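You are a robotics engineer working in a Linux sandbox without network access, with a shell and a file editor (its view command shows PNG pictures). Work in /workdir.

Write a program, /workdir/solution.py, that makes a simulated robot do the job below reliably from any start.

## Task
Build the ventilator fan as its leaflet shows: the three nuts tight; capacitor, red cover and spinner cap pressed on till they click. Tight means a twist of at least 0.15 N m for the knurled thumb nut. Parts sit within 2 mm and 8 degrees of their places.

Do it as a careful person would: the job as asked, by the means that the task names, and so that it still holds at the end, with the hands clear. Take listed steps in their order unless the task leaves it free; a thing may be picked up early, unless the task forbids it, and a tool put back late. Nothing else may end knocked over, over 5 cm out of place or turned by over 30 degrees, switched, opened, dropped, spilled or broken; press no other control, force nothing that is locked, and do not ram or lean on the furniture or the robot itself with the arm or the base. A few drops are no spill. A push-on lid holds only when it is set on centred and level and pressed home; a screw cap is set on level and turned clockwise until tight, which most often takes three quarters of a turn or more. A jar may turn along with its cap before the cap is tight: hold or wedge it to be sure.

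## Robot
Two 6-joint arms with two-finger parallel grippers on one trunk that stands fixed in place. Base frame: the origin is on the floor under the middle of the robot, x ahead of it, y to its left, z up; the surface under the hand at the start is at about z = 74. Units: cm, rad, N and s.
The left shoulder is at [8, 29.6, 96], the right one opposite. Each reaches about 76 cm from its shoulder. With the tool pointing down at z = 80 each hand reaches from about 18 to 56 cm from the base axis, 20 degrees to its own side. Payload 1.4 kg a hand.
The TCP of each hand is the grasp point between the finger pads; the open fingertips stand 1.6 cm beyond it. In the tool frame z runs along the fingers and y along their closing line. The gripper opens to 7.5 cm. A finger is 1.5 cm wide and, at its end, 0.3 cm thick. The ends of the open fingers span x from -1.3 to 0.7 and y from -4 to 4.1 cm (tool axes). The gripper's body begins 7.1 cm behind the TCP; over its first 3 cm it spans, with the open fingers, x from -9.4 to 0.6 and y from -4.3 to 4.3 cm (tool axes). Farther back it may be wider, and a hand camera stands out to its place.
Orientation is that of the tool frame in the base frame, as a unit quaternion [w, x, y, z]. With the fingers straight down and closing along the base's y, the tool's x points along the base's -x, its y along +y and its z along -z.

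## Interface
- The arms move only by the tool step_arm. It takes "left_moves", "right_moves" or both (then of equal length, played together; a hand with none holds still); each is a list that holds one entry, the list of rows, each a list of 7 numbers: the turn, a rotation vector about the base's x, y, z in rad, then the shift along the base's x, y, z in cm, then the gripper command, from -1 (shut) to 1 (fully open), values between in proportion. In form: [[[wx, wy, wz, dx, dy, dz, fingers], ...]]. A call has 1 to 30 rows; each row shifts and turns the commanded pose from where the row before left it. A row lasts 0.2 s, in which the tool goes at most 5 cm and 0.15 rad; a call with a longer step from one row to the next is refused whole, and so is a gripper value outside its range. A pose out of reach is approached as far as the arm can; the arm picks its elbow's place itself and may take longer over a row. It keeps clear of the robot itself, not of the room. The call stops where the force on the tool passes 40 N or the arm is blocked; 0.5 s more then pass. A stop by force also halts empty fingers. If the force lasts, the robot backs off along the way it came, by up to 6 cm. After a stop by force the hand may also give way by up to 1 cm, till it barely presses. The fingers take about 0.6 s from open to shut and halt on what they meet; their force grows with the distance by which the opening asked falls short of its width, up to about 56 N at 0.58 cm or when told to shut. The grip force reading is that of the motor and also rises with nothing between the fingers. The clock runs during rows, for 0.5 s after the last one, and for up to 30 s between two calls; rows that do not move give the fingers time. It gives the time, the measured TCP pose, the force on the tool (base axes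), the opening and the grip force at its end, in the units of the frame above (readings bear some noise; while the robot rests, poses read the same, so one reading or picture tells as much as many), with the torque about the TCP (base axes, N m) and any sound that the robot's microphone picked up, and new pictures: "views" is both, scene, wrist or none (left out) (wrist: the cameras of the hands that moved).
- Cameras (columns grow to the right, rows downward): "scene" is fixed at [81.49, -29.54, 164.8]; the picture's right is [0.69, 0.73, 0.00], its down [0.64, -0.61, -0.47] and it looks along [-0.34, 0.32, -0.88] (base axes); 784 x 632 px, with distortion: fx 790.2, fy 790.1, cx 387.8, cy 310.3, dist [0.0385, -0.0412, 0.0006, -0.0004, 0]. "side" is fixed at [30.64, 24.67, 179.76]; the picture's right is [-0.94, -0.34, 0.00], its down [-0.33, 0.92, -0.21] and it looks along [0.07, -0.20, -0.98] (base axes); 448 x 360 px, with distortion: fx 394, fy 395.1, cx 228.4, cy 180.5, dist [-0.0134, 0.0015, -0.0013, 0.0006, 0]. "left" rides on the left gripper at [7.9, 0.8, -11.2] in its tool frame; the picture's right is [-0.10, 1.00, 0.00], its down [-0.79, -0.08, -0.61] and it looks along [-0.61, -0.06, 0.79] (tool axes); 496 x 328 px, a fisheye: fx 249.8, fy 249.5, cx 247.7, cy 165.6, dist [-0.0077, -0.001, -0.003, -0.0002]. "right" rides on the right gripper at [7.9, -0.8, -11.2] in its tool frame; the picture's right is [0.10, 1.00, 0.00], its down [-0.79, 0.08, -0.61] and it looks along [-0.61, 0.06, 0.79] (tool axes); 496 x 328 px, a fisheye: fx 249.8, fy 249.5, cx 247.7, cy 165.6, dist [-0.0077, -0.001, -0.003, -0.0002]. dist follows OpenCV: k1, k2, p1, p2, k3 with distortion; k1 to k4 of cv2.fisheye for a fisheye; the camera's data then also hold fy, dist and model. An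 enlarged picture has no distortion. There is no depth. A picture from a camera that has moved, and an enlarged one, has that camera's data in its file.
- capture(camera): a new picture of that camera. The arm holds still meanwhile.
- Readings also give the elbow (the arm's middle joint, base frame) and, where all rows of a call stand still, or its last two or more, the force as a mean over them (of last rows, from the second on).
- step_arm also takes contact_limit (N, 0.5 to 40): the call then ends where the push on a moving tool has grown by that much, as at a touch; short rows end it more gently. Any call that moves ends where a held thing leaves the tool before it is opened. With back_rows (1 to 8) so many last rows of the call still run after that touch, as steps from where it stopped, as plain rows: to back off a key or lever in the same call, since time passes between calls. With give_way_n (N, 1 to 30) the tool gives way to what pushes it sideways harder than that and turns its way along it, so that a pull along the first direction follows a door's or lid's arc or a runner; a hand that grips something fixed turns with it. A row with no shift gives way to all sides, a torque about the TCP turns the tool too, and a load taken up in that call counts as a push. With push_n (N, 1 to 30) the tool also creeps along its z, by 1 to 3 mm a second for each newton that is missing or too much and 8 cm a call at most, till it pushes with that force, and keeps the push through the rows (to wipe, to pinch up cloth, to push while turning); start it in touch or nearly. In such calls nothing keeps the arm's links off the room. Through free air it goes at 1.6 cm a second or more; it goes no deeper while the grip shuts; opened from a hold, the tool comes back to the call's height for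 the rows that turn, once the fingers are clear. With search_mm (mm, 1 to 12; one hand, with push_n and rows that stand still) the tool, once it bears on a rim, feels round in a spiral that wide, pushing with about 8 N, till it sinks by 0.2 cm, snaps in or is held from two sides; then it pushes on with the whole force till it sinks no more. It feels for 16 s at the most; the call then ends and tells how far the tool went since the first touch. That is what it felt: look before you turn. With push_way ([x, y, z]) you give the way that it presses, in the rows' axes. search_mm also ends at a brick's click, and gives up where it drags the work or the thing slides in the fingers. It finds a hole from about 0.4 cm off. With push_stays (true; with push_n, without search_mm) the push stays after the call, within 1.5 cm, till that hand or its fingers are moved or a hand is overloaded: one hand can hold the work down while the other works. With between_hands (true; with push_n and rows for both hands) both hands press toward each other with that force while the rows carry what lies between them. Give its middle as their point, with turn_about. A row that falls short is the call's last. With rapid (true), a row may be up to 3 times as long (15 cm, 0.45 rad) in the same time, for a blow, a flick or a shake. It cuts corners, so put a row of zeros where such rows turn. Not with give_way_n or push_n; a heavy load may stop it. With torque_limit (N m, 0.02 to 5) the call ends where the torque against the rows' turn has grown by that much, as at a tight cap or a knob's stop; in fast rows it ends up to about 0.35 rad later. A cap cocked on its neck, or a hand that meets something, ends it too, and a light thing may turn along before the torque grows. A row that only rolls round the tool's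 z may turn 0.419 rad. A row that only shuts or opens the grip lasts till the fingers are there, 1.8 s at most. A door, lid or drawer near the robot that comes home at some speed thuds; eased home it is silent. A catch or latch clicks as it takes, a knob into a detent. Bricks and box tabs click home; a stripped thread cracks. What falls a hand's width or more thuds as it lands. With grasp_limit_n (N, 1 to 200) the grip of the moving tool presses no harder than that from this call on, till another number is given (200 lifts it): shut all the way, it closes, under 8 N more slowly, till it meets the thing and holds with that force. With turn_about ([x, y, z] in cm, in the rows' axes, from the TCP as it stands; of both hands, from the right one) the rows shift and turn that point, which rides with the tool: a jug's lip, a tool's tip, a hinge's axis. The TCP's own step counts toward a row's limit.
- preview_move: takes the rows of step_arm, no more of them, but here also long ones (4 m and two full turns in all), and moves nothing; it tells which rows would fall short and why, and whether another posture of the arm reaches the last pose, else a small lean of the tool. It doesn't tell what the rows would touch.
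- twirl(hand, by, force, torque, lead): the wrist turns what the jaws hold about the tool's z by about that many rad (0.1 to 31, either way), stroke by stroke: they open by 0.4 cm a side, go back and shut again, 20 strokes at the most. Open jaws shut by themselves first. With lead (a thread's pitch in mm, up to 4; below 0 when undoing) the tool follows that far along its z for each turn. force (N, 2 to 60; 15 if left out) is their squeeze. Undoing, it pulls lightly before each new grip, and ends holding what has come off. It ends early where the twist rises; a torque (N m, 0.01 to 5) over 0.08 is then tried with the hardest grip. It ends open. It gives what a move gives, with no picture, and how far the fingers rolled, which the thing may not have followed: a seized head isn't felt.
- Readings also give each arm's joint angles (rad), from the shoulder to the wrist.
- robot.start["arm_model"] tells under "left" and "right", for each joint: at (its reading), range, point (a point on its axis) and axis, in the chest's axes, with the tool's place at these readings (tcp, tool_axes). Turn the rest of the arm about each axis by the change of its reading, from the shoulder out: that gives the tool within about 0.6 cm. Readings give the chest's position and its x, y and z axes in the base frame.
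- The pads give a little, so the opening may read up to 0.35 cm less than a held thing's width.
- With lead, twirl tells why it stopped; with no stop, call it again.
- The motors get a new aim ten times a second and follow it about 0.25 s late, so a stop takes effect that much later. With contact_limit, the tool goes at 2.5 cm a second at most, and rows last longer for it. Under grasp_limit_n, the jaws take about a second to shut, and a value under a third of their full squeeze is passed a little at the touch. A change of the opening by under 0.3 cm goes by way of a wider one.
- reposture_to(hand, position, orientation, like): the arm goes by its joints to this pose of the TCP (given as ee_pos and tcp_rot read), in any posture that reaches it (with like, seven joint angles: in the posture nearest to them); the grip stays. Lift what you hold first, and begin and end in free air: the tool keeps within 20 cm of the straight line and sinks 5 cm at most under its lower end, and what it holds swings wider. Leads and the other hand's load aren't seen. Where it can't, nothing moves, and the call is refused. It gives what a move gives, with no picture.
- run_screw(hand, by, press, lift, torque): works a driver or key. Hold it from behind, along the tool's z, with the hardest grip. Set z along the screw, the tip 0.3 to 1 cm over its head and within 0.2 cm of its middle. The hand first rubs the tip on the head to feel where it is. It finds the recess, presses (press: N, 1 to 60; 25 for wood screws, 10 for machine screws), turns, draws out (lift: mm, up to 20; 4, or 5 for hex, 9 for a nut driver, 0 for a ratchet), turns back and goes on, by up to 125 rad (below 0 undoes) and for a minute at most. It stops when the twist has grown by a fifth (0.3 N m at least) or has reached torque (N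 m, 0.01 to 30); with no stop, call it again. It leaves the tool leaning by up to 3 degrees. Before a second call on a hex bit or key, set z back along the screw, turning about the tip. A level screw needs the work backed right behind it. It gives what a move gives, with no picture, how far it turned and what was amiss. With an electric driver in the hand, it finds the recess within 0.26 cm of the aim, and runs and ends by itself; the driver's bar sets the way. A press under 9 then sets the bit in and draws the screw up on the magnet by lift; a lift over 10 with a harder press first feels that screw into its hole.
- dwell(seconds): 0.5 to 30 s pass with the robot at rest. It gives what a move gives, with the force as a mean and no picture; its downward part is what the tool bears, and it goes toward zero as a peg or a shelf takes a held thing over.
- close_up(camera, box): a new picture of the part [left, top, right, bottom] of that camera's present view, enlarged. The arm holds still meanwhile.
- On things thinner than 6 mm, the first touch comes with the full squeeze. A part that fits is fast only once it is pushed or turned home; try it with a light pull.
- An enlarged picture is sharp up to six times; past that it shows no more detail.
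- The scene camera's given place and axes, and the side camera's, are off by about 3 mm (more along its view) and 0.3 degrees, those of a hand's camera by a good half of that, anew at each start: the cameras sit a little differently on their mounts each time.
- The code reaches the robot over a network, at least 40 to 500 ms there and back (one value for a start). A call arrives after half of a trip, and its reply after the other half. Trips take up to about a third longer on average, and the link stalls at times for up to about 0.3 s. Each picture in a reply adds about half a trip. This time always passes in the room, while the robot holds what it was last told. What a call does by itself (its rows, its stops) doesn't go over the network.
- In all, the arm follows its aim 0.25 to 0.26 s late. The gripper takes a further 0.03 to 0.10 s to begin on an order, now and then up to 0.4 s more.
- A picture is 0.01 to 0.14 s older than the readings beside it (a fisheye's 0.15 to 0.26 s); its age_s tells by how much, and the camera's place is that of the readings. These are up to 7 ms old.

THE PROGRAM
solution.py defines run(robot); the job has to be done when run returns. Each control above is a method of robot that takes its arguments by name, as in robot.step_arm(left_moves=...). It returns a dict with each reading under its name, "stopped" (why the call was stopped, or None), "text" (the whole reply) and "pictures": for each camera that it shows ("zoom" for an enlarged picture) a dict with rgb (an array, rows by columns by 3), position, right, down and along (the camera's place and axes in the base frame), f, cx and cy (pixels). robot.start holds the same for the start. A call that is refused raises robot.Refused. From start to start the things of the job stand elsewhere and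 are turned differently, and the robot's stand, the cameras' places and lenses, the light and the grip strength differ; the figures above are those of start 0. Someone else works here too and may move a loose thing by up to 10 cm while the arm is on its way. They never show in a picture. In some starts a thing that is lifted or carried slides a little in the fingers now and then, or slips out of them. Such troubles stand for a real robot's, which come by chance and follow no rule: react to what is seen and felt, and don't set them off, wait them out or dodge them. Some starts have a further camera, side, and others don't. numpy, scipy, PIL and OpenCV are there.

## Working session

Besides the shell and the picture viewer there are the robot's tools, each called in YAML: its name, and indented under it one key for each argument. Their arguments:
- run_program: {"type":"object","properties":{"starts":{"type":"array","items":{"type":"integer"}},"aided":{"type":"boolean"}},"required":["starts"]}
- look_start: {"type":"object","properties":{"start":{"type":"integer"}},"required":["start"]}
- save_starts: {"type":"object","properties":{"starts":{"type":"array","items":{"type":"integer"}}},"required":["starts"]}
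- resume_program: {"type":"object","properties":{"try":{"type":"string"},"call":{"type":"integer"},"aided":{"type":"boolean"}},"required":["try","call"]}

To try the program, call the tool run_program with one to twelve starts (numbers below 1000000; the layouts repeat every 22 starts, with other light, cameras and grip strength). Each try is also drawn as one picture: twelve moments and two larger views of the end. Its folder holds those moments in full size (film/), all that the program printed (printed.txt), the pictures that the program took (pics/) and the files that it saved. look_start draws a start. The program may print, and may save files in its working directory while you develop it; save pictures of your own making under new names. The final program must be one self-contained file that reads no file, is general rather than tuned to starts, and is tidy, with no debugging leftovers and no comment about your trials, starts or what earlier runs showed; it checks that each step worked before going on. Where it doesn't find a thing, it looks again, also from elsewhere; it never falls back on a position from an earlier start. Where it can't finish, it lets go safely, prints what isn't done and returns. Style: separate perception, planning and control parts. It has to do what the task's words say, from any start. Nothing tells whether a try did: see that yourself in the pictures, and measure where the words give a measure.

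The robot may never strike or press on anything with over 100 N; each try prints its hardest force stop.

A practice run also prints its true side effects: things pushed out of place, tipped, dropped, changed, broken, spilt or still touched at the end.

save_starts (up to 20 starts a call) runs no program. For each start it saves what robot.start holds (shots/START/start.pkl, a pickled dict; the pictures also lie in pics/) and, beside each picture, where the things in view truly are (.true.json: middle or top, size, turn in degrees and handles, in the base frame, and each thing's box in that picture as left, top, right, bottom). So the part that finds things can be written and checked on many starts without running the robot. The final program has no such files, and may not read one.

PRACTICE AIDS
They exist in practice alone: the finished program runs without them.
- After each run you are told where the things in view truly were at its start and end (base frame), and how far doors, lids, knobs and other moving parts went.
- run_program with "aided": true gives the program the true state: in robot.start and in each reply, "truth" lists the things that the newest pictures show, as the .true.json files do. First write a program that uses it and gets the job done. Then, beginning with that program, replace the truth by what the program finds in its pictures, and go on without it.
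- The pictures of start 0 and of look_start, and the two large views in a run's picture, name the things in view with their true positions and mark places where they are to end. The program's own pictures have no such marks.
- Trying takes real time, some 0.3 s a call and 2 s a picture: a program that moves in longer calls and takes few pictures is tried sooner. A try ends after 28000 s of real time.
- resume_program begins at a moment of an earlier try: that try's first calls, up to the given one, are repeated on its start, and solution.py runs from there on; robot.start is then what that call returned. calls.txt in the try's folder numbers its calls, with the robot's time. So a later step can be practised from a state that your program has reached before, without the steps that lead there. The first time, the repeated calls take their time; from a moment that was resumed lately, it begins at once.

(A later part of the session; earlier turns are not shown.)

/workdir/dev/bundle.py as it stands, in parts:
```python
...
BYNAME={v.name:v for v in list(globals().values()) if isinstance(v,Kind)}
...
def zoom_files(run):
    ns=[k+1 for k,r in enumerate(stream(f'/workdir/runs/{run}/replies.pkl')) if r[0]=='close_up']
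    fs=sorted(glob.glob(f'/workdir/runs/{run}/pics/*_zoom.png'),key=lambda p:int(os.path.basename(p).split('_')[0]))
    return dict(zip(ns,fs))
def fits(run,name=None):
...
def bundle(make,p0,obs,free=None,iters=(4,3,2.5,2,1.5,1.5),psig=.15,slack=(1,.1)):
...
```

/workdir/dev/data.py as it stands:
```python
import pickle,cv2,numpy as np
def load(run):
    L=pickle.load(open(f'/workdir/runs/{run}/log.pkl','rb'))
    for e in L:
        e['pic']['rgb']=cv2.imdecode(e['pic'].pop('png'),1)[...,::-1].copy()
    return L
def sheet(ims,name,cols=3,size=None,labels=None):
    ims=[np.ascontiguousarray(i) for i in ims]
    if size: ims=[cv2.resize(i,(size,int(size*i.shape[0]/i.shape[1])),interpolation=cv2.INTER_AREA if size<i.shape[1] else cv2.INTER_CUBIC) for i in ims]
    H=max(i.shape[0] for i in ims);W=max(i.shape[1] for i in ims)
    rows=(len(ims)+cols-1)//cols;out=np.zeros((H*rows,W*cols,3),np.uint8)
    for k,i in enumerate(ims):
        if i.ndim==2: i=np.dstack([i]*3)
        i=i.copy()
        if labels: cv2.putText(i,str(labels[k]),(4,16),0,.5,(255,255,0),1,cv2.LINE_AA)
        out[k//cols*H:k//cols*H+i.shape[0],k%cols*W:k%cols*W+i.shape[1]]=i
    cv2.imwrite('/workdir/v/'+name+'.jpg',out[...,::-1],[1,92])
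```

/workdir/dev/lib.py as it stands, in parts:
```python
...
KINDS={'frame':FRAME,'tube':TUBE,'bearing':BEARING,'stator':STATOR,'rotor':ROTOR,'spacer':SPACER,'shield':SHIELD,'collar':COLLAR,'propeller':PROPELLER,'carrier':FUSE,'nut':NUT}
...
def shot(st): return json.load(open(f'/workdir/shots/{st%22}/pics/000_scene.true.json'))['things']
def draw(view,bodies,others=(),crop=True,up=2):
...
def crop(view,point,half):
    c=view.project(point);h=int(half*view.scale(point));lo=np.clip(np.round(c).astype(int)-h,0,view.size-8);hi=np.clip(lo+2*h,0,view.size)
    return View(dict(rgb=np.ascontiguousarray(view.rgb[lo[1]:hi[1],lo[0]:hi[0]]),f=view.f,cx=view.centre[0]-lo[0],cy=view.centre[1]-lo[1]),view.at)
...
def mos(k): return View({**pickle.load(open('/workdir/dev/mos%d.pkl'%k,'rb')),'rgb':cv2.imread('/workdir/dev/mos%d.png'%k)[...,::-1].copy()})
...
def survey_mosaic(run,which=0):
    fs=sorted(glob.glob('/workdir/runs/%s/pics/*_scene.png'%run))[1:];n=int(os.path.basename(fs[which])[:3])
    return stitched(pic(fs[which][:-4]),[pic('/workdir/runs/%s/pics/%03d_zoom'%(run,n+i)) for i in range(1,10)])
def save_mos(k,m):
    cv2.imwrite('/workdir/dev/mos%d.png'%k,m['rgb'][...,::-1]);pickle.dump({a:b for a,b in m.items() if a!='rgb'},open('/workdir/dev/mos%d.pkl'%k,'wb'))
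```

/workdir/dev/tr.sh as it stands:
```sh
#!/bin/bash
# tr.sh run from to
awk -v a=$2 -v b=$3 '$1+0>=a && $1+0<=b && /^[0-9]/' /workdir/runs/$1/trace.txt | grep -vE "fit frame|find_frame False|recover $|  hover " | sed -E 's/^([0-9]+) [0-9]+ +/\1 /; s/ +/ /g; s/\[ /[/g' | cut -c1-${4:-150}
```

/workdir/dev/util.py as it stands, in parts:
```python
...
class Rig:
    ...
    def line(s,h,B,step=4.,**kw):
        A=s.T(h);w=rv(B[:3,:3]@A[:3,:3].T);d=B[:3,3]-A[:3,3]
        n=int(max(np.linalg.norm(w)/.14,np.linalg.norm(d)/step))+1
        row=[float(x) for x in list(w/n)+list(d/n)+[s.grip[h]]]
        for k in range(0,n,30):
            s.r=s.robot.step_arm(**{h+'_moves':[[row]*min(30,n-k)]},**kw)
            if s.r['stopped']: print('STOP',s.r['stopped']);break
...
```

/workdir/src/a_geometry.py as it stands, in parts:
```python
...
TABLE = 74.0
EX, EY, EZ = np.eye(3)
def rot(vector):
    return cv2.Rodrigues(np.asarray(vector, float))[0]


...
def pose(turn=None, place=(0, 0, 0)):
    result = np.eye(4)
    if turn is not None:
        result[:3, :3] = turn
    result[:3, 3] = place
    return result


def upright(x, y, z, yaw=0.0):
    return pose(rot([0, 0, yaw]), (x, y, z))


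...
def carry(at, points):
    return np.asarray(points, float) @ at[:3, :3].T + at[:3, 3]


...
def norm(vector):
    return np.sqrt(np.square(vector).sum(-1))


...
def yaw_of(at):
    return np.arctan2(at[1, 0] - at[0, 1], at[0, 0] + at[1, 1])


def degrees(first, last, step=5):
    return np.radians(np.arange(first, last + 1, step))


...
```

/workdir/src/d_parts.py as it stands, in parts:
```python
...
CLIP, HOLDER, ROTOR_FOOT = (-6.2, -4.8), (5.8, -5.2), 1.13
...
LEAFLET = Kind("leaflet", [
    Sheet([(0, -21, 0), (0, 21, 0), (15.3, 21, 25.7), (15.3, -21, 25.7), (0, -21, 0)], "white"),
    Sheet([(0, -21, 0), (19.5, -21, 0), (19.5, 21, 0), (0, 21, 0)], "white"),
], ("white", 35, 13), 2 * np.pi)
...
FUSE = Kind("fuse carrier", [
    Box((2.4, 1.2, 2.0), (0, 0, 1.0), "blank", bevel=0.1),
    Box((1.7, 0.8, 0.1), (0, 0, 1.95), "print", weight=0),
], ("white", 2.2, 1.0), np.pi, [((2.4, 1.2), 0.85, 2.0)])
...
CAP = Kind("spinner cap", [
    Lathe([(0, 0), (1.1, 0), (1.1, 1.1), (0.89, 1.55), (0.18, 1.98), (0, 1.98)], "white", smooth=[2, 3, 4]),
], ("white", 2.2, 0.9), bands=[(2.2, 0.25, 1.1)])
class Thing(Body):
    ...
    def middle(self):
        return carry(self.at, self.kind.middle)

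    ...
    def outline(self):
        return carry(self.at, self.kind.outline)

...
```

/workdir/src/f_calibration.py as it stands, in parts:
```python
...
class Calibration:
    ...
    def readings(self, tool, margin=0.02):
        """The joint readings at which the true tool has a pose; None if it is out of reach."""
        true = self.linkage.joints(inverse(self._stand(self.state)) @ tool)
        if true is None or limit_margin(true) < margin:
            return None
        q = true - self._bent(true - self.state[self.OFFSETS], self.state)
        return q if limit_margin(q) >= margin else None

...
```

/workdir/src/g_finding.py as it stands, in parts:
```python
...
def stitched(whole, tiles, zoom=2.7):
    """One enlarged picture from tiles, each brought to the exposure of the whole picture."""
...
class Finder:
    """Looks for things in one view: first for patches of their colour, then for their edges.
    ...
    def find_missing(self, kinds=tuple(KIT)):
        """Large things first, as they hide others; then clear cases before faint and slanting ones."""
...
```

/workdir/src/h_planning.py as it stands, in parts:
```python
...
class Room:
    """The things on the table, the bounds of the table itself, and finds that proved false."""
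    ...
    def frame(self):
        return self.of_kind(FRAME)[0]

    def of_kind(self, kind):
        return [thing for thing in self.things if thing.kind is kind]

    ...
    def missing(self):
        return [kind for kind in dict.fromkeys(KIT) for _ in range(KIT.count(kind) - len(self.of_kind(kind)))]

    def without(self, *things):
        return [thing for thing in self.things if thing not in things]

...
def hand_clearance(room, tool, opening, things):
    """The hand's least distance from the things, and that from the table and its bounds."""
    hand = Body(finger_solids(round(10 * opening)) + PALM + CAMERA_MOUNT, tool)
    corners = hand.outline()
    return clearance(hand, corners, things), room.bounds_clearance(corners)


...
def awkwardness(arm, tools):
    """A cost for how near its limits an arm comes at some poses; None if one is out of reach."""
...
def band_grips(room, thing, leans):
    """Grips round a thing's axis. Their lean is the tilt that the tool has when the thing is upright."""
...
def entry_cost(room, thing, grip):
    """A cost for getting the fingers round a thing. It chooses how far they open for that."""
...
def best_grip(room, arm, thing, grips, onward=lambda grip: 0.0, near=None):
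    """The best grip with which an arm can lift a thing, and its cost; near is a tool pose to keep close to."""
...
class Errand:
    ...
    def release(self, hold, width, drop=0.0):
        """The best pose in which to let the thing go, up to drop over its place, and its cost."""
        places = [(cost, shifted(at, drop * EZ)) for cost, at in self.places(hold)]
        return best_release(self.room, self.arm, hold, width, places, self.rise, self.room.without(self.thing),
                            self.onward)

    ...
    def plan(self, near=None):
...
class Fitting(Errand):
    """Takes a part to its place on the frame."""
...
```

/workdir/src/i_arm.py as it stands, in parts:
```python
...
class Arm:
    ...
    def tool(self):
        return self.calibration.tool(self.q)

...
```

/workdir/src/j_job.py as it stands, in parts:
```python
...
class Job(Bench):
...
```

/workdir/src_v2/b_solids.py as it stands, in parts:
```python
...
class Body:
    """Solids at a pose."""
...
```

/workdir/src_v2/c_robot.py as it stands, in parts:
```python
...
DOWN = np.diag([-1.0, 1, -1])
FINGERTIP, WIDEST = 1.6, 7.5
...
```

```bash
cd /workdir && export OPENBLAS_NUM_THREADS=1; cat dev/bundle.py | head -40; dev/tr.sh 013_start145 74 86 150; python - <<'E'
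exec(open('/workdir/dev/lib.py').read())
for t in shot(145):
    if 'bearing' in t['name'] or 'frame' in t['name']: print(t['name'],t['centre'])
E
```

```text
exec(open('/workdir/dev/lib.py').read())
from scipy.spatial import cKDTree
BYNAME={v.name:v for v in list(globals().values()) if isinstance(v,Kind)}
def stream(path):
    f=open(path,'rb')
    while True:
        try: yield pickle.load(f)
        except EOFError: return
def zoom_files(run):
    ns=[k+1 for k,r in enumerate(stream(f'/workdir/runs/{run}/replies.pkl')) if r[0]=='close_up']
    fs=sorted(glob.glob(f'/workdir/runs/{run}/pics/*_zoom.png'),key=lambda p:int(os.path.basename(p).split('_')[0]))
    return dict(zip(ns,fs))
def fits(run,name=None):
    out=[];files=zoom_files(run)
    for e in stream(f'/workdir/runs/{run}/fits.pkl'):
        if name and e['name']!=[name]: continue
        p=files.get(e['n'])
        if p is None: continue
        rgb=cv2.imread(p)[...,::-1].copy()
        e['view']=View(dict(rgb=rgb,f=e['f'],cx=e['c'][0],cy=e['c'][1]),e['cam'])
        e['others']=[Thing(BYNAME[n],a) if isinstance(n,str) else gripper_body(a,n/10) for n,a in e['others'] if n is not None]
        out.append(e)
    return out
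def bundle(make,p0,obs,free=None,iters=(4,3,2.5,2,1.5,1.5),psig=.15,slack=(1,.1)):
    free=free or list(p0);p=dict(p0);SP=spread_of(*slack)
    for rad in iters:
        S=make(p);n=len(free);A=np.eye(n)/psig**2;b=-np.array([p[k]-p0[k] for k in free])/psig**2
        DS=[make({**p,k:p[k]+1e-4}) for k in free];sc=[]
        for o in obs:
            v,oth=o['view'],o['others'];sp_=o.get('sp',SP)
            f=fit_pose(v,Body(S,o.get('anchor',o['at'])),sp_,oth,reach=max(rad,6) if 'anchor' in o else rad);at=o['at']=f.at;sc.append(f.score)
            e=Edges(v,Body(S,at),oth);eye=carry(inverse(at),v.eye);sp=6/v.scale(at[:3,3])
            if len(e.points)<8: continue
            allp=lambda S_:np.concatenate([x[0] for s in S_ for x in s.edges(eye,sp)])
            P=allp(S);idx=cKDTree(P).query(e.points)[1]
            world,nr,off,worth=e.match(at,rad)
            loc=(world-v.eye)@v.at[:3,:3];d=loc[:,2:]
            sl=np.hstack([nr,-(nr*loc[:,:2]).sum(1,keepdims=True)/d])*v.f/d@v.at[:3,:3].T
            Jp=np.hstack([sl,np.cross(world-at[:3,3],sl)]);Jd=np.zeros((len(idx),n))
            for j,D in enumerate(DS):
74 fit tube s0.33 sh1.00 d [-0.15 -0.11 -0.1 ] [0.1 -0. 0. ] chi1
74 take Errand R bearing[32.8 2.6 74. ] cost 0.4 tilt0 w2.4 o4.0
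76 fit bearing s0.03 sh0.97 d [1.73 0.28 0.03] [0. 0.1 -0.1] chi8
76 SETBACK the bearing is not where it was
77 site_frame
77 reconsider bearing[32.8 2.6 74. ]
80 fit bearing s0.01 sh1.00 d [-2.06 0.51 -0.05] [-0. -0. 0.] chi12
81 search L [32.81 2.61 74.4 ] 6 [bearing] -> []
82 fit bearing s0.01 sh1.00 d [-2.09 0.48 -0.05] [-0. -0. 0.] chi12
84 fit bearing s0.01 sh1.00 d [0.24 1.3 0.01] [-0. 0. -0.1] chi4
85 search L [32.81 2.61 74.4 ] 6 [bearing] -> []
86 fit bearing s0.01 sh1.00 d [0.12 1.33 0.01] [-0. 0. -0.1] chi4
86 take Siting R frame[49.8 -6.6 74. ] cost 0.4 tilt10 w6.7 o7.5
ventilator frame [50.0, -6.6, 77.3]
red-sealed bearing [33.1, 2.6, 74.4]
red-sealed bearing [72.9, 18.0, 74.4]
```

```bash
cd /workdir && export OPENBLAS_NUM_THREADS=1; python - <<'E'
exec(open('/workdir/dev/bundle.py').read())
z=zoom_files('013_start145')
ims=[cv2.imread(z[n])[...,::-1] for n in (76,80,81,85,98) if n in z]
import glob
f=sorted(glob.glob('/workdir/runs/013_start145/film/*'));print(f,[n for n in z if 74<n<108])
ims.append(cv2.imread(f[3])[...,::-1])
sheet(ims,'a',3,420)
E
```

```text
['/workdir/runs/013_start145/film/00_0s.png', '/workdir/runs/013_start145/film/01_43s.png', '/workdir/runs/013_start145/film/02_67s.png', '/workdir/runs/013_start145/film/03_92s.png', '/workdir/runs/013_start145/film/04_117s.png', '/workdir/runs/013_start145/film/05_146s.png', '/workdir/runs/013_start145/film/06_198s.png', '/workdir/runs/013_start145/film/07_248s.png', '/workdir/runs/013_start145/film/08_311s.png', '/workdir/runs/013_start145/film/09_386s.png', '/workdir/runs/013_start145/film/10_487s.png', '/workdir/runs/013_start145/film/11_554s.png'] [76, 80, 81, 82, 84, 85, 86, 89, 96, 98, 107]
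```

View /workdir/v/a.jpg

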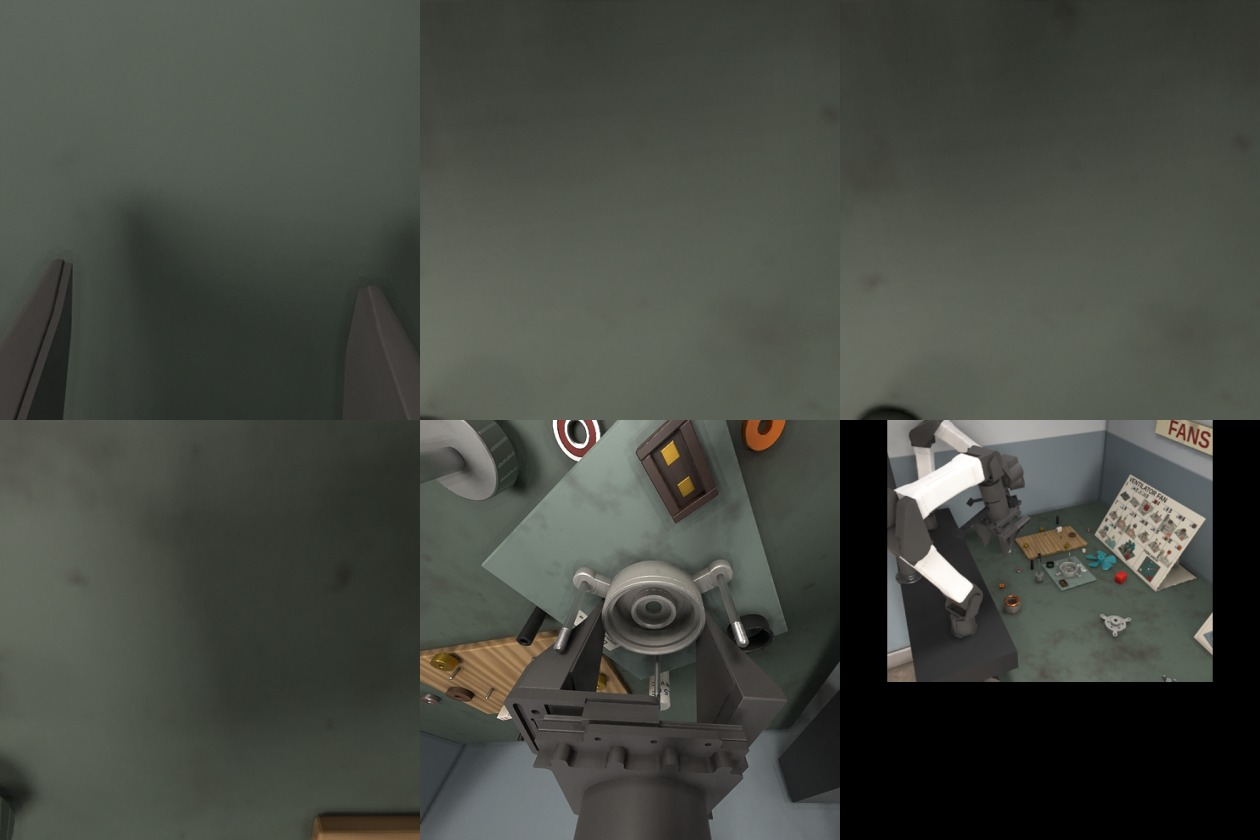

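```bash
cd /workdir && export OPENBLAS_NUM_THREADS=1; ls dev/mos*.png | tr '\n' ' '; python - <<'E'
exec(open('/workdir/dev/lib.py').read())
import collections
for k in range(20):
    T=shot(k);out=[]
    for t in T:
        c=np.array(t['centre']);n=t['name'].split()[-1]
        d=min(norm(c[:2]-[6,30]),norm(c[:2]-[6,-30]))
        kind=KINDS.get(n)
        h=t['foot_top_z'][1]-t['foot_top_z'][0]
        odd=kind and abs(h-kind.height)>.25
        if d>62 and n!='propeller' or odd or d>65: out.append('%s(%.0f,%.0f) d%.0f%s'%(n,c[0],c[1],d,' h%.1f f%.1f'%(h,t['foot_top_z'][0]) if odd else ''))
    print(k,'; '.join(out))
ims=[];L=[]
for k,p in ((3,(61,32,75)),(14,(70,18,75)),(19,(69,9,75)),(2,(70,15,75)),(1,(55,20,75)),(17,(55,20,75))):
    v=mos(k);ims.append(crop(v,np.array(p,float),17).rgb);L.append(k)
sheet(ims,'a',3,430,L)
E
```

```text
dev/mos0.png dev/mos1.png dev/mos10.png dev/mos11.png dev/mos110.png dev/mos114.png dev/mos115.png dev/mos116.png dev/mos117.png dev/mos118.png dev/mos119.png dev/mos121.png dev/mos122.png dev/mos123.png dev/mos125.png dev/mos128.png dev/mos14.png dev/mos15.png dev/mos17.png dev/mos18.png dev/mos19.png dev/mos2.png dev/mos3.png dev/mos4.png dev/mos6.png dev/mos7.png 0 nut(69,21) d64
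1 bearing(69,11) d66; bearing(47,27) d41 h3.2 f73.6
2 spacer(72,31) d66
3 tube(46,38) d41 h1.6 f73.8; rotor(61,32) d55 h3.7 f73.8; collar(64,5) d64; nut(69,12) d65
4 rotor(68,8) d65
5 tube(71,27) d65; propeller(65,-0) d66
6 bearing(64,3) d64
7 propeller(64,-1) d65; nut(68,18) d63
8 spacer(70,12) d67
9 tube(69,16) d64; carrier(70,-19) d65; nut(69,12) d65
10 bearing(70,12) d66; propeller(65,2) d66; carrier(55,31) d49 h2.4 f74.0
11 carrier(68,10) d65 h1.2 f74.0; nut(65,4) d64
12 carrier(69,16) d64
13 bearing(73,18) d68; spacer(63,4) d62
14 tube(70,11) d67; bearing(77,12) d73; carrier(70,16) d65
15 carrier(55,25) d49 h1.2 f74.0; nut(69,22) d64
16 bearing(73,17) d68; spacer(65,4) d65
17 bearing(47,24) d41 h2.6 f73.8; collar(62,4) d62; nut(38,24) d33 h3.3 f73.4
18 tube(57,5) d57 h1.4 f73.9; tube(41,26) d35 h1.4 f73.9
19 rotor(69,17) d64; carrier(69,9) d67 h1.2 f74.0
```

View /workdir/v/a.jpg

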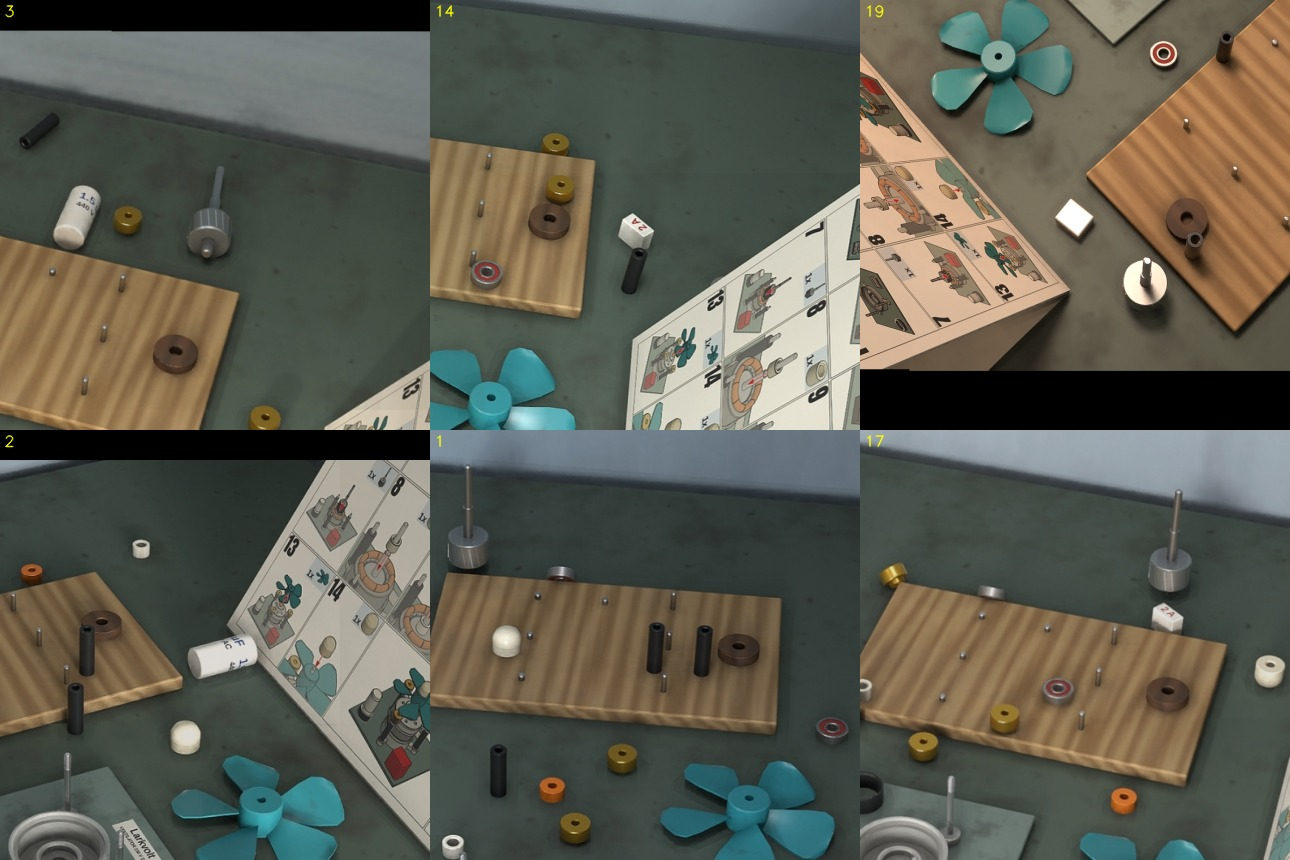

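```bash
cd /workdir && for r in 132 136 137 138 139 140 142 143 144 148; do echo "== $r"; grep -E "SETBACK|DONE end shield|DONE capacitor" runs/013_start$r/trace.txt | sed -E 's/ +/ /g' | cut -c1-70 | tr '\n' ';'; echo; done; dev/tr.sh 013_start144 95 200 130 | grep -E "take|put_down|held|carrier s" | head -40
```

```text
== 132
74 129 DONE capacitor cpu 17;364 572 DONE end shield cpu 39;
== 136
92 156 DONE capacitor cpu 20;400 605 SETBACK no good grip on the bearing;435 667 SETBACK no good grip on the end shield;482 726 DONE end shield cpu 47;
== 137
129 252 DONE capacitor cpu 45;499 776 DONE end shield cpu 71;
== 138
82 121 DONE capacitor cpu 19;
== 139
113 170 DONE capacitor cpu 22;461 624 DONE end shield cpu 46;543 791 SETBACK the nut is not where it was;
== 140
87 126 DONE capacitor cpu 18;471 643 SETBACK the end shield slipped out of the fingers;
== 142
82 126 DONE capacitor cpu 19;494 668 DONE end shield cpu 54;
== 143
101 158 DONE capacitor cpu 19;122 192 SETBACK no good grip on the fuse carrier;145 228 SETBACK the fuse carrier is not where it was;150 238 SETBACK no good grip on the fuse carrier;151 241 SETBACK no way to take the fuse carrier;488 716 DONE end shield cpu 57;
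== 144
154 244 DONE capacitor cpu 26;227 332 SETBACK no good grip on the fuse carrier;230 338 SETBACK the fuse carrier is not where it was;234 344 SETBACK no way to take the fuse carrier;237 349 SETBACK no way to take the fuse carrier;239 352 SETBACK no way to take the fuse carrier;241 354 SETBACK no way to take the fuse carrier;243 357 SETBACK no way to take the fuse carrier;245 360 SETBACK no way to take the fuse carrier;
== 148
93 187 DONE capacitor cpu 18;387 715 SETBACK the fingers missed the bearing;398 736 SETBACK the fingers missed the bearing;402 743 SETBACK no way to take the bearing;406 751 SETBACK no way to take the bearing;410 758 SETBACK no way to take the bearing;413 766 SETBACK no way to take the bearing;416 772 SETBACK no way to take the bearing;419 778 SETBACK no way to take the bearing;
104 held w2.36 [-0.03 -0.14 0.35 -0.03 -0. 0.01]
104 put_down R [44. -21.5 74. ]
113 take Fitting R capacitor[43.9 -21.7 74. ] cost 0.3 tilt0 w2.5 o4.1
123 held w2.38 [0.03 0.05 0.13 -0.01 0.01 -0. ]
154 take Errand L carrier[68.7 16.1 73.9] cost 1.8 tilt44 w1.2 o2.8
157 fit fuse carrier s0.41 sh1.00 d [0.23 -0.15 0.01] [0. -0. 0.4] chi0
164 fit fuse carrier s0.46 sh0.81 d [0.14 -0.05 0.01] [-0.5 0.9 -0.6] chi3
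164 held w1.10 [-0.12 0.09 0.07 -0. -0.02 0.01]
164 put_down L [35. 43. 73.94]
166 fit fuse carrier s0.55 sh0.82 d [0.01 0. 0. ] [0.1 -0.2 -0.1] chi0
172 fit fuse carrier s0.53 sh1.00 d [0.19 0.22 0.1 ] [0.2 0.1 0.9] chi1
172 take Errand L carrier[35.1 43.1 74. ] cost 0.4 tilt14 w1.2 o2.8
174 fit fuse carrier s0.64 sh1.00 d [-0.32 -0.01 -0.14] [0.6 0.4 -0.2] chi3
181 fit fuse carrier s0.53 sh0.60 d [-0.03 -0.08 -0.01] [-0.7 1.7 0.1] chi1
181 held w1.11 [-0.13 0.07 -0.07 -0.01 -0.03 -0. ]
181 put_down L [35. 43. 73.94]
183 fit fuse carrier s0.54 sh0.60 d [0.01 0. -0.01] [0.3 0.1 -0. ] chi0
190 fit fuse carrier s0.61 sh1.00 d [-0.01 0.05 -0.04] [0.9 0.5 0.1] chi2
190 take Errand L carrier[35. 43. 73.9] cost 0.4 tilt14 w1.2 o2.8
192 fit fuse carrier s0.58 sh1.00 d [0.06 -0.09 -0.07] [0.8 0.4 -0.2] chi2
198 fit fuse carrier s0.55 sh0.63 d [0.12 0.01 0.08] [-0.4 1.4 0.1] chi2
198 held w1.09 [-0.01 0.07 0.03 -0.01 -0.03 0. ]
198 put_down L [35. 43. 73.94]
200 fit fuse carrier s0.54 sh0.63 d [0.02 0.01 -0.02] [0.3 -0.1 0.1] chi0
```

```bash
cd /workdir && export OPENBLAS_NUM_THREADS=1; cat > dev/st.py <<'E'
exec(open('/workdir/dev/bundle.py').read())
def state(run,tag):
    path=glob.glob('/workdir/runs/%s/state_%s_*.pkl'%(run,tag))[0]
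    K=BYNAME
    class U(pickle.Unpickler):
        def persistent_load(self,p): return None if p[0] in('none','robot') else globals()[p[1]] if p[0]=='class' else K[p[1]] if p[0]=='kind' else K[p[1]].solids
    job=Job.__new__(Job);job.__dict__=U(open(path,'rb')).load();return job
def topview(room,name='a',extra=(),s=12):
    im=np.full((100*s,70*s,3),255,np.uint8)
    P=lambda p:np.round(np.stack([(p[:,0]-15)*s,(52-p[:,1])*s],1)).astype(np.int32)
    for t in list(room.things)+list(extra):
        o=t.outline();o=o[o[:,2]<TABLE+12] if getattr(t,'kind',None) is LEAFLET else o
        cv2.polylines(im,[cv2.convexHull(P(o))],True,(0,0,0) if isinstance(t,Thing) else (255,0,0),1)
        if isinstance(t,Thing): cv2.putText(im,t.kind.name.split()[-1][:4],tuple(P(t.middle[None])[0].tolist()),0,.4,(0,0,255),1)
    cv2.line(im,(0,int((52-room.left)*s)),(70*s,int((52-room.left)*s)),(0,150,0))
    return im
E
python - <<'E'
exec(open('/workdir/dev/st.py').read())
job=state('013_start144','s0');room=job.room;st=job.steps[1];f=room.of_kind(FUSE)[0]
print(room.left,room.frame.at[:3,3],np.degrees(yaw_of(room.frame.at)),carry(room.frame.at,[*HOLDER,0]))
for a in job.arms:
    for w,y in((1.2,0),(2.4,np.pi/2)):
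        hold=pose(rot([0,0,y])@DOWN,EZ*(FUSE.bands[0][2]+FINGERTIP-.4));print(a.side,w,Fitting(room,a,f,st).release(hold,w)[1])
for yaw in range(0,180,30):
    f.at=upright(35,43,74,np.radians(yaw));print(yaw,[round(Fitting(room,a,f,st).plan().cost,1) for a in job.arms],best_grip(room,job.arms[0],f,band_grips(room,f,[0.]))[1])
E
dev/tr.sh 013_start136 385 470 130 | grep -vE "close_in|pass_gate|lower| h " | head -50; dev/tr.sh 013_start143 101 175 130| grep -vE "close_in|pass_gate|lower| h " | head -40
```

```text
51.096658396302814 [34.91  0.31 74.06] -179.74560986852563 [29.09  5.48 74.06]
left 1.2 0.1905780328154502
left 2.4 0.17454287970063725
right 1.2 0.23096827879138368
right 2.4 0.149492244836614
0 [inf, inf] inf
30 [inf, inf] inf
60 [inf, inf] inf
90 [inf, inf] inf
120 [inf, inf] inf
150 [inf, inf] inf
392 let_go L
396 fit nylon spacer s0.56 sh0.77 d [-0.01 -0. 0.06] [-0.9 -0.6 -0. ] chi0
396 misfit -> 0.06 0.02
396 secure -> True
396 DONE nylon spacer cpu 42
396 fit step:bearing
396 take Fitting R bearing[52.3 1.5 74. ] cost 1.7 tilt0 w2.4 o4.0
400 fit bearing s0.50 sh1.00 d [0.17 0.54 -0.01] [-0. -0. 0.] chi4
400 SETBACK no good grip on the bearing
401 fit step:bearing
401 take Fitting L bearing[52.4 1.9 74. ] cost 2.8 tilt0 w2.4 o4.0
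405 fit bearing s0.52 sh1.00 d [-0.2 -0.48 -0.06] [0. -0.1 -0. ] chi4
412 fit bearing s0.40 sh0.90 d [0.04 -0.04 -0. ] [0.2 -0.2 -0. ] chi0
412 held w2.26 [-0.06 0.03 -0.17 0. 0. -0. ]
412 set_in Fitting L bearing[51.9 1.6 75. ] cost 3.9 tilt0 w2.4 o4.0
414 fit bearing s0.47 sh0.90 d [0.02 -0.03 -0.05] [0. 0.1 0. ] chi0
416 fit rotor s0.44 sh0.79 d [0.01 0.01 -0.01] [-0.7 -0.5 0. ] chi1
426 wiggle 6
428 let_go L
432 fit bearing s0.55 sh0.83 d [-0.01 0.01 0.07] [-0.4 0. -0. ] chi0
432 misfit -> 0.07 0.01
432 secure -> True
432 DONE bearing cpu 44
432 fit step:end shield
432 take Fitting R shield[61.5 -33. 74. ] cost 1.6 tilt0 w3.2 o4.8
435 fit end shield s0.53 sh0.97 d [0.43 -0.04 0.09] [-0. -0.1 0.2] chi1
435 SETBACK no good grip on the end shield
436 fit step:end shield
436 take Errand R shield[61.8 -33. 74. ] cost 1.6 tilt20 w3.2 o4.8
438 fit end shield s0.45 sh0.98 d [-0.74 -0.27 -0.3 ] [-0.2 0.2 -0.4] chi15
446 fit end shield s0.43 sh0.88 d [0.07 -0.11 -0.1 ] [-0.5 0.2 0.1] chi2
446 held w3.10 [0.05 0.1 0.17 -0. -0.01 -0. ]
446 put_down R [45.5 -27.5 74. ]
448 fit end shield s0.39 sh0.88 d [0.02 -0. 0.01] [-0.1 -0.4 0.1] chi0
452 let_go R
455 fit end shield s0.47 sh1.00 d [0.04 -0.09 0.04] [-0. -0. -0.1] chi0
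455 take Fitting R shield[45.5 -27.6 74. ] cost 0.6 tilt0 w3.2 o4.8
457 fit end shield s0.48 sh0.99 d [-0.2 0.04 -0.17] [-0. 0.1 0.2] chi5
463 fit end shield s0.47 sh0.84 d [0.19 -0.09 -0.02] [-0.3 -0. -0.1] chi3
463 held w3.08 [-0. 0.27 0.01 0. -0. 0. ]
463 set_in Fitting R shield[44.9 -27.5 75.1] cost 1.6 tilt0 w3.2 o4.8
465 fit end shield s0.43 sh0.84 d [0.01 0.01 0. ] [0.1 -0.3 0.1] chi0
467 fit rotor s0.48 sh0.17 d [-0. 0. 0.] [-1. -0. -0.3] chi1
101 fit capacitor s0.45 sh0.75 d [-0.04 0.07 -0.04] [1. 0.7 0. ] chi0
101 misfit -> -0.04 0.02
101 secure -> True
101 DONE capacitor cpu 19
101 fit step:fuse carrier
101 take Relaying L carrier[69. 10.1 74.5] T89 cost 5.2 tilt40 w2.3 o3.9
103 fit board s0.45 sh0.36 d [-0.07 -0.49 -0.06] [-0.1 -0. 0.7] chi1
104 fit fuse carrier s0.60 sh0.73 d [0.07 0.22 -0.08] [0.2 -0. 0.5] chi1
110 fit fuse carrier s0.41 sh0.63 d [-0.03 0.06 -0.1 ] [-0. 1.3 -0. ] chi1
110 held w2.28 [0.05 0.08 -0.1 0.03 0. -0. ]
110 put_down L [44.99 -15.64 74.54]
112 fit fuse carrier s0.41 sh0.83 d [-0.09 -0.12 0.01] [-0.1 0.3 0.1] chi2
115 let_go L
118 fit fuse carrier s0.53 sh1.00 d [0.65 -0.14 0.3 ] [-0.8 0.3 -0.7] chi12
118 take Errand R carrier[45.6 -15.8 74.7] T88 cost 3.1 tilt53 w2.4 o4.0
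121 fit stator s0.55 sh1.00 d [0.29 -0.08 -0. ] [0. 0. 0.] chi0
122 fit fuse carrier s0.54 sh1.00 d [0.22 0.37 -0.06] [0.3 0.4 0. ] chi2
122 SETBACK no good grip on the fuse carrier
123 fit step:fuse carrier
123 take Relaying R carrier[45.7 -15.5 74.7] T88 cost 2.0 tilt15 w2.3 o3.9
125 fit fuse carrier s0.64 sh1.00 d [-0.41 -0.14 -0.06] [-0.1 -1.2 0. ] chi3
134 fit fuse carrier s0.52 sh0.89 d [-0.03 -0.06 -0.07] [-0.2 -0.8 0.2] chi1
134 held w2.30 [-0.06 0.08 -0.09 -0. -0. -0.01]
134 put_down R [44.93 -15.14 74.55]
136 fit fuse carrier s0.55 sh0.88 d [0.01 0. -0.02] [-0.3 0.6 0.1] chi0
140 let_go R
143 fit fuse carrier s0.66 sh1.00 d [0.04 -0.16 0.11] [0.8 -0.8 -0.1] chi1
143 take Errand R carrier[45. -15.3 74.6] T88 cost 1.3 tilt53 w2.4 o4.0
145 fit fuse carrier s0.00 sh0.00 d [0. 0. 0.] [0. 0. 0.] chi0
145 SETBACK the fuse carrier is not where it was
146 fit step:fuse carrier
146 reconsider carrier[45. -15.3 74.6] T88
148 fit fuse carrier s0.69 sh1.00 d [0.08 0.19 -0.18] [0. 0.1 0.1] chi1
148 take Errand R carrier[45. -15.1 74.6] T88 cost 2.3 tilt53 w2.4 o4.0
150 fit fuse carrier s0.36 sh0.26 d [-0.78 -0.05 -0.61] [-1.5 -1.4 7.2] chi39
150 SETBACK no good grip on the fuse carrier
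151 fit step:fuse carrier
151 SETBACK no way to take the fuse carrier
151 fit step:fuse carrier
151 reconsider carrier[44.5 -15.1 74.3] T89
```

```bash
cd /workdir && export OPENBLAS_NUM_THREADS=1; python - <<'E'
exec(open('/workdir/dev/st.py').read())
job=state('013_start144','s0');room=job.room;st=job.steps[1];f=room.of_kind(FUSE)[0];a=job.arms[0]
print(a.calibration.state[:6])
for yaw in (0,60):
  f.at=upright(35,43,74,np.radians(yaw))
  for g in band_grips(room,f,[0.]):
    print(g.width,g.tool[:3,3],a.calibration.readings(g.tool,-1),awkwardness(a,[g.tool]),entry_cost(room,f,g),hand_clearance(room,g.tool,g.width+.6,room.without(f)))
cv2.imwrite('v/a.png',topview(room,s=9))
E
```

```text
[-0.01 -0.02  0.01  0.   -0.02  0.01]
2.4 [35.   43.   76.45] [-0.28  0.48  2.2   0.46  1.59 -1.86] 0.47318333594646694 None (2.0, -2.3033416036971843)
2.4 [35.   43.   76.45] [-0.53  0.57  2.03  0.54  1.59  1.02] 0.2637979592328668 None (2.0, -1.5033416036971872)
1.2 [35.   43.   76.45] [-0.36  0.63  1.93  0.58  1.59 -0.38] 0.10163040600896073 None (-0.4583927173839992, 0.8500000000000085)
1.2 [35.   43.   76.45] [-0.48  0.41  2.31  0.42  1.59  2.65] None 0.0 (2.0, 0.8500000000000085)
2.4 [35.   43.   76.45] [-0.31  0.59  2.    0.55  1.59 -0.85] 0.21903625692633155 None (-0.44419073076407933, 0.8500000000000085)
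2.4 [35.   43.   76.45] [-0.53  0.45  2.24  0.45  1.59  2.07] None None (2.0, -0.6870584611056074)
1.2 [35.   43.   76.45] [-0.49  0.62  1.95  0.57  1.59  0.55] 0.14449307256293045 None (2.0, -2.5171854800277984)
1.2 [35.   43.   76.45] [-0.32  0.42  2.29  0.43  1.59 -2.43] None None (2.0, -1.9100058030553484)
```

```bash
cd /workdir && export OPENBLAS_NUM_THREADS=1; sed -n 40,62p dev/bundle.py; python - <<'E'
exec(open('/workdir/dev/bundle.py').read())
ims=[];L=[]
for run in sorted(os.listdir('/workdir/runs')):
    if run[:3] not in('012','013','014') or not os.path.exists(f'/workdir/runs/{run}/fits.pkl'): continue
    try: F=fits(run,'spinner cap')
    except Exception as e: print(run,e);continue
    for e in F:
        if e['score']>.2: ims.append(draw(e['view'],[Body(CAP.solids,e['at'])],e['others'],up=1));L.append('%s %d %.2f'%(run[-3:],e['n'],e['score']))
print(L)
v=mos(17)
for n,at in pickle.load(open('dev/found17.pkl','rb')):
    if 'cap' in n or 'spacer' in n: print(n,at[:3,3],at[:3,2])
ims=ims[:7]+[crop(v,[at for n,at in pickle.load(open('dev/found17.pkl','rb')) if n=='spinner cap'][0][:3,3],3).rgb]
sheet(ims,'a',4,320,L[:7]+['17']+['']*4)
E
```

```text
            for j,D in enumerate(DS):
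                Q=allp(D)
                if Q.shape==P.shape:
                    dq=(Q-P)[idx]/1e-4;dq[norm(dq)>30]=0;Jd[:,j]=((dq@at[:3,:3].T)*sl).sum(1)
            w=e.weights*worth**2/(1+(off/(.6*rad))**2)**2/(2+rad**2)
            H=Jp.T*w@Jp+np.linalg.inv(sp_);C=Jd.T*w@Jp
            A+=Jd.T*w@Jd-C@np.linalg.solve(H,C.T);b+=Jd.T@(w*off)
            v.tensors.clear()
        dx=np.linalg.solve(A,b)
        for k,x in zip(free,dx): p[k]+=x
        print(rad,'score %.3f'%np.mean(sc))
    sd=np.sqrt(np.diag(np.linalg.inv(A)))
    print(' '.join('%s=%.3f(%d)'%(k,p[k],s*1000) for k,s in zip(free,sd)))
    return p

def held_fits(run):
    """first held fit after each grip: (entry, tool)"""
    out=[];tr=[l.split() for l in open(f'/workdir/runs/{run}/trace.txt')];ns={int(l[0]) for l in tr if len(l)>2 and l[2]=='held'}
    seen=set()
    for e in stream(f'/workdir/runs/{run}/fits.pkl'):
        if e['n'] in ns and e['n'] not in seen and e['name']:
            seen.add(e['n']);out.append(e)
    return out
['117 94 0.64', '117 94 0.64', '119 31 0.65', '119 48 0.71', '119 54 0.41', '119 56 0.35', '119 56 0.35', '119 62 0.71', '141 34 0.75', '141 41 0.46', '141 43 0.50', '141 49 0.72', '145 49 0.63']
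spinner cap [70.09 21.84 74.  ] [-0. -0.  1.]
capacitor [32.6  17.93 74.  ] [-0. -0.  1.]
nylon spacer [41.01  8.8  75.2 ] [0. 0. 1.]
```

View /workdir/v/a.jpg

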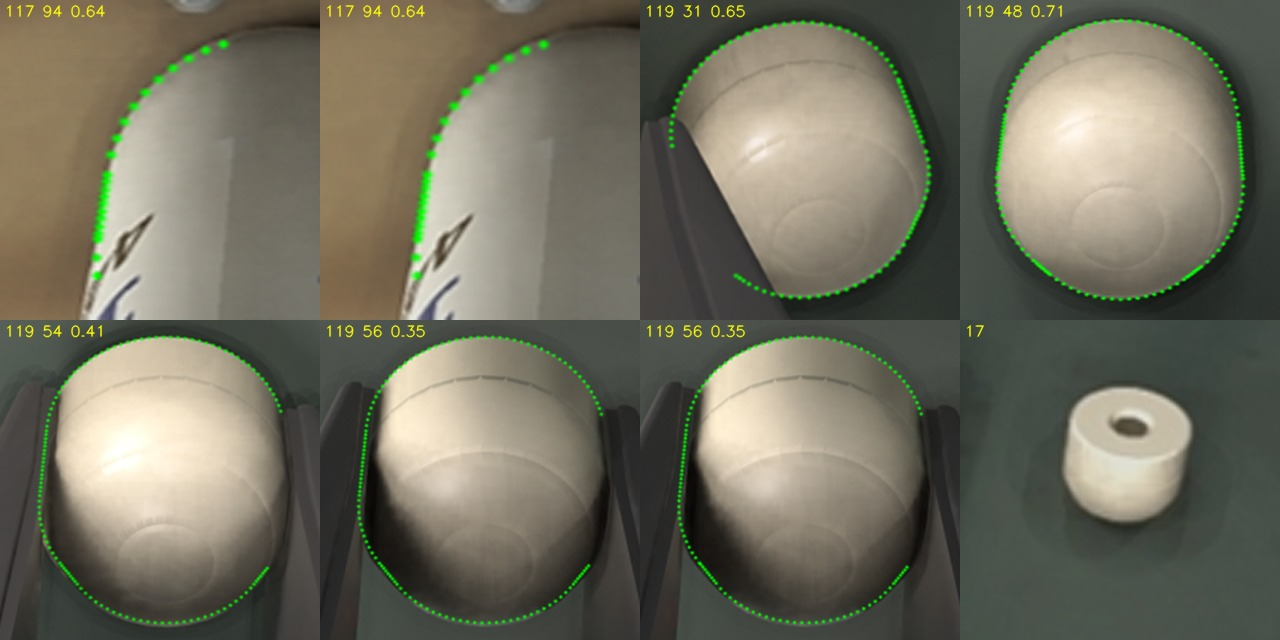

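```bash
cd /workdir && export OPENBLAS_NUM_THREADS=1; python - <<'E'
exec(open('/workdir/dev/st.py').read())
for k,run in ((5,137),(8,140),(9,141),(12,144),(13,145),(16,148)):
    save_mos(k,survey_mosaic('013_start%d'%run))
    v=mos(k);room=Room();Finder(v,room).find_missing()
    pickle.dump([(t.kind.name,t.at) for t in room.things],open('dev/found%d.pkl'%k,'wb'));print(k,[x.name for x in room.missing()])
for name,kinds,cols,half in (('a',['spinner cap','fuse carrier','nut'],15,2.0),('b',['capacitor','red cover'],10,3.6)):
  ims=[];L=[]
  for kind in kinds:
    for k in range(20):
        v=mos(k)
        for n,at in pickle.load(open('dev/found%d.pkl'%k,'rb')):
            if n==kind: ims.append(crop(v,carry(at,BYNAME[n].middle),half).rgb);L.append('%d%s'%(k,'' if at[2,2]>.9 else ' T'))
  sheet([cv2.resize(i,(86,86) if name=='a' else (120,120),interpolation=cv2.INTER_CUBIC) for i in ims],name,cols,None,L)
a=cv2.imread('v/a.jpg');b=cv2.imread('v/b.jpg');b=cv2.copyMakeBorder(b,0,0,0,a.shape[1]-b.shape[1],0);cv2.imwrite('v/a.jpg',np.vstack([a,b]))
E
```

```text
5 ['rotor']
8 []
9 []
12 []
13 []Traceback (most recent call last):
  File "<stdin>", line 3, in <module>
  File "<string>", line 34, in survey_mosaic
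  File "<string>", line 30, in pic
FileNotFoundError: [Errno 2] No such file or directory: '/workdir/runs/013_start148/pics/013_zoom.json'
```

View /workdir/v/a.jpg

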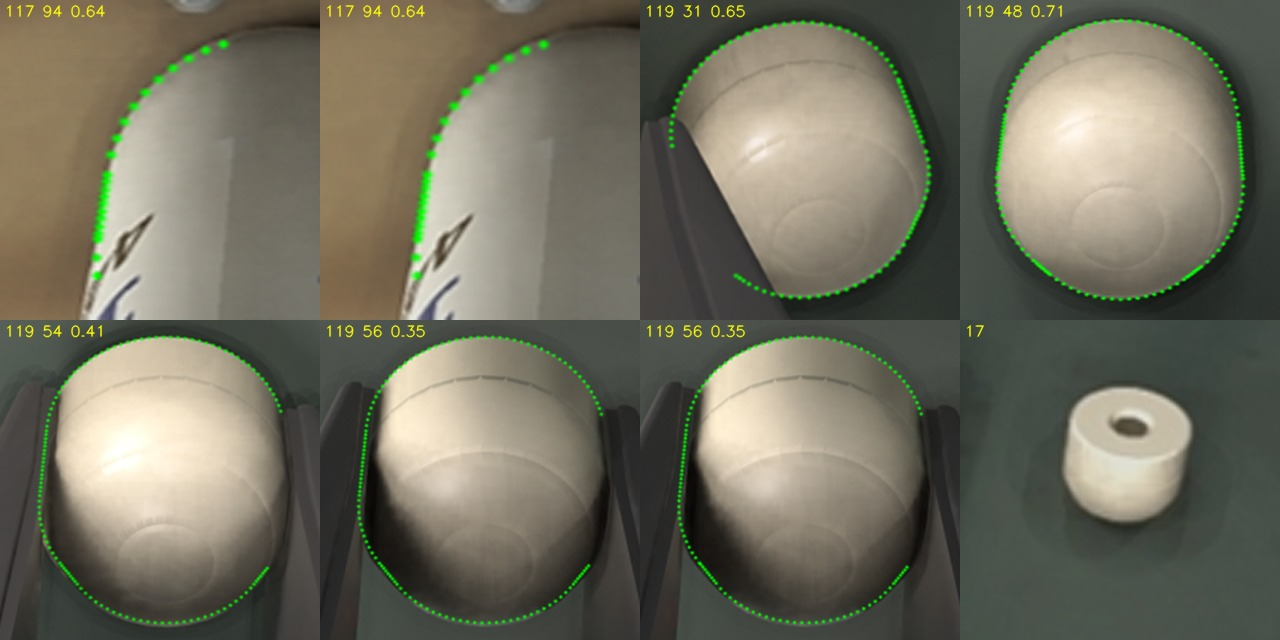

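```bash
cd /workdir && export OPENBLAS_NUM_THREADS=1; ls runs/013_start148/pics | head -32 | grep png | tr '\n' ' '; python - <<'E'
exec(open('/workdir/dev/st.py').read())
def survey_mosaic(run,which=0):
    fs=sorted(glob.glob('/workdir/runs/%s/pics/*_scene.png'%run))[1:];n=int(os.path.basename(fs[which])[:3])
    zs=[f for f in sorted(glob.glob('/workdir/runs/%s/pics/*_zoom.png'%run)) if int(os.path.basename(f)[:3])>n][:9]
    return stitched(pic(fs[which][:-4]),[pic(f[:-4]) for f in zs])
for k,run in ((16,148),):
    save_mos(k,survey_mosaic('013_start%d'%run))
    v=mos(k);room=Room();Finder(v,room).find_missing()
    pickle.dump([(t.kind.name,t.at) for t in room.things],open('dev/found%d.pkl'%k,'wb'));print(k,[x.name for x in room.missing()])
for name,kinds,cols,half in (('a',['spinner cap','fuse carrier','nut'],15,2.0),('b',['capacitor','red cover'],10,3.6)):
  ims=[];L=[]
  for kind in kinds:
    for k in range(20):
        v=mos(k)
        for n,at in pickle.load(open('dev/found%d.pkl'%k,'rb')):
            if n==kind: ims.append(crop(v,carry(at,BYNAME[n].middle),half).rgb);L.append('%d%s'%(k,'' if at[2,2]>.9 else ' T'))
  sheet([cv2.resize(i,(86,86) if name=='a' else (120,120),interpolation=cv2.INTER_CUBIC) for i in ims],name,cols,None,L)
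a=cv2.imread('v/a.jpg');b=cv2.imread('v/b.jpg');b=cv2.copyMakeBorder(b,0,0,0,a.shape[1]-b.shape[1],0);cv2.imwrite('v/c.jpg',np.vstack([a,b]))
E
```

```text
000_left.png 000_right.png 000_scene.png 000_side.png 004_scene.png 005_zoom.png 006_zoom.png 007_zoom.png 008_zoom.png 009_zoom.png 010_zoom.png 011_zoom.png 012_zoom.png 014_zoom.png 017_zoom.png 019_zoom.png 16 ['collar']
```

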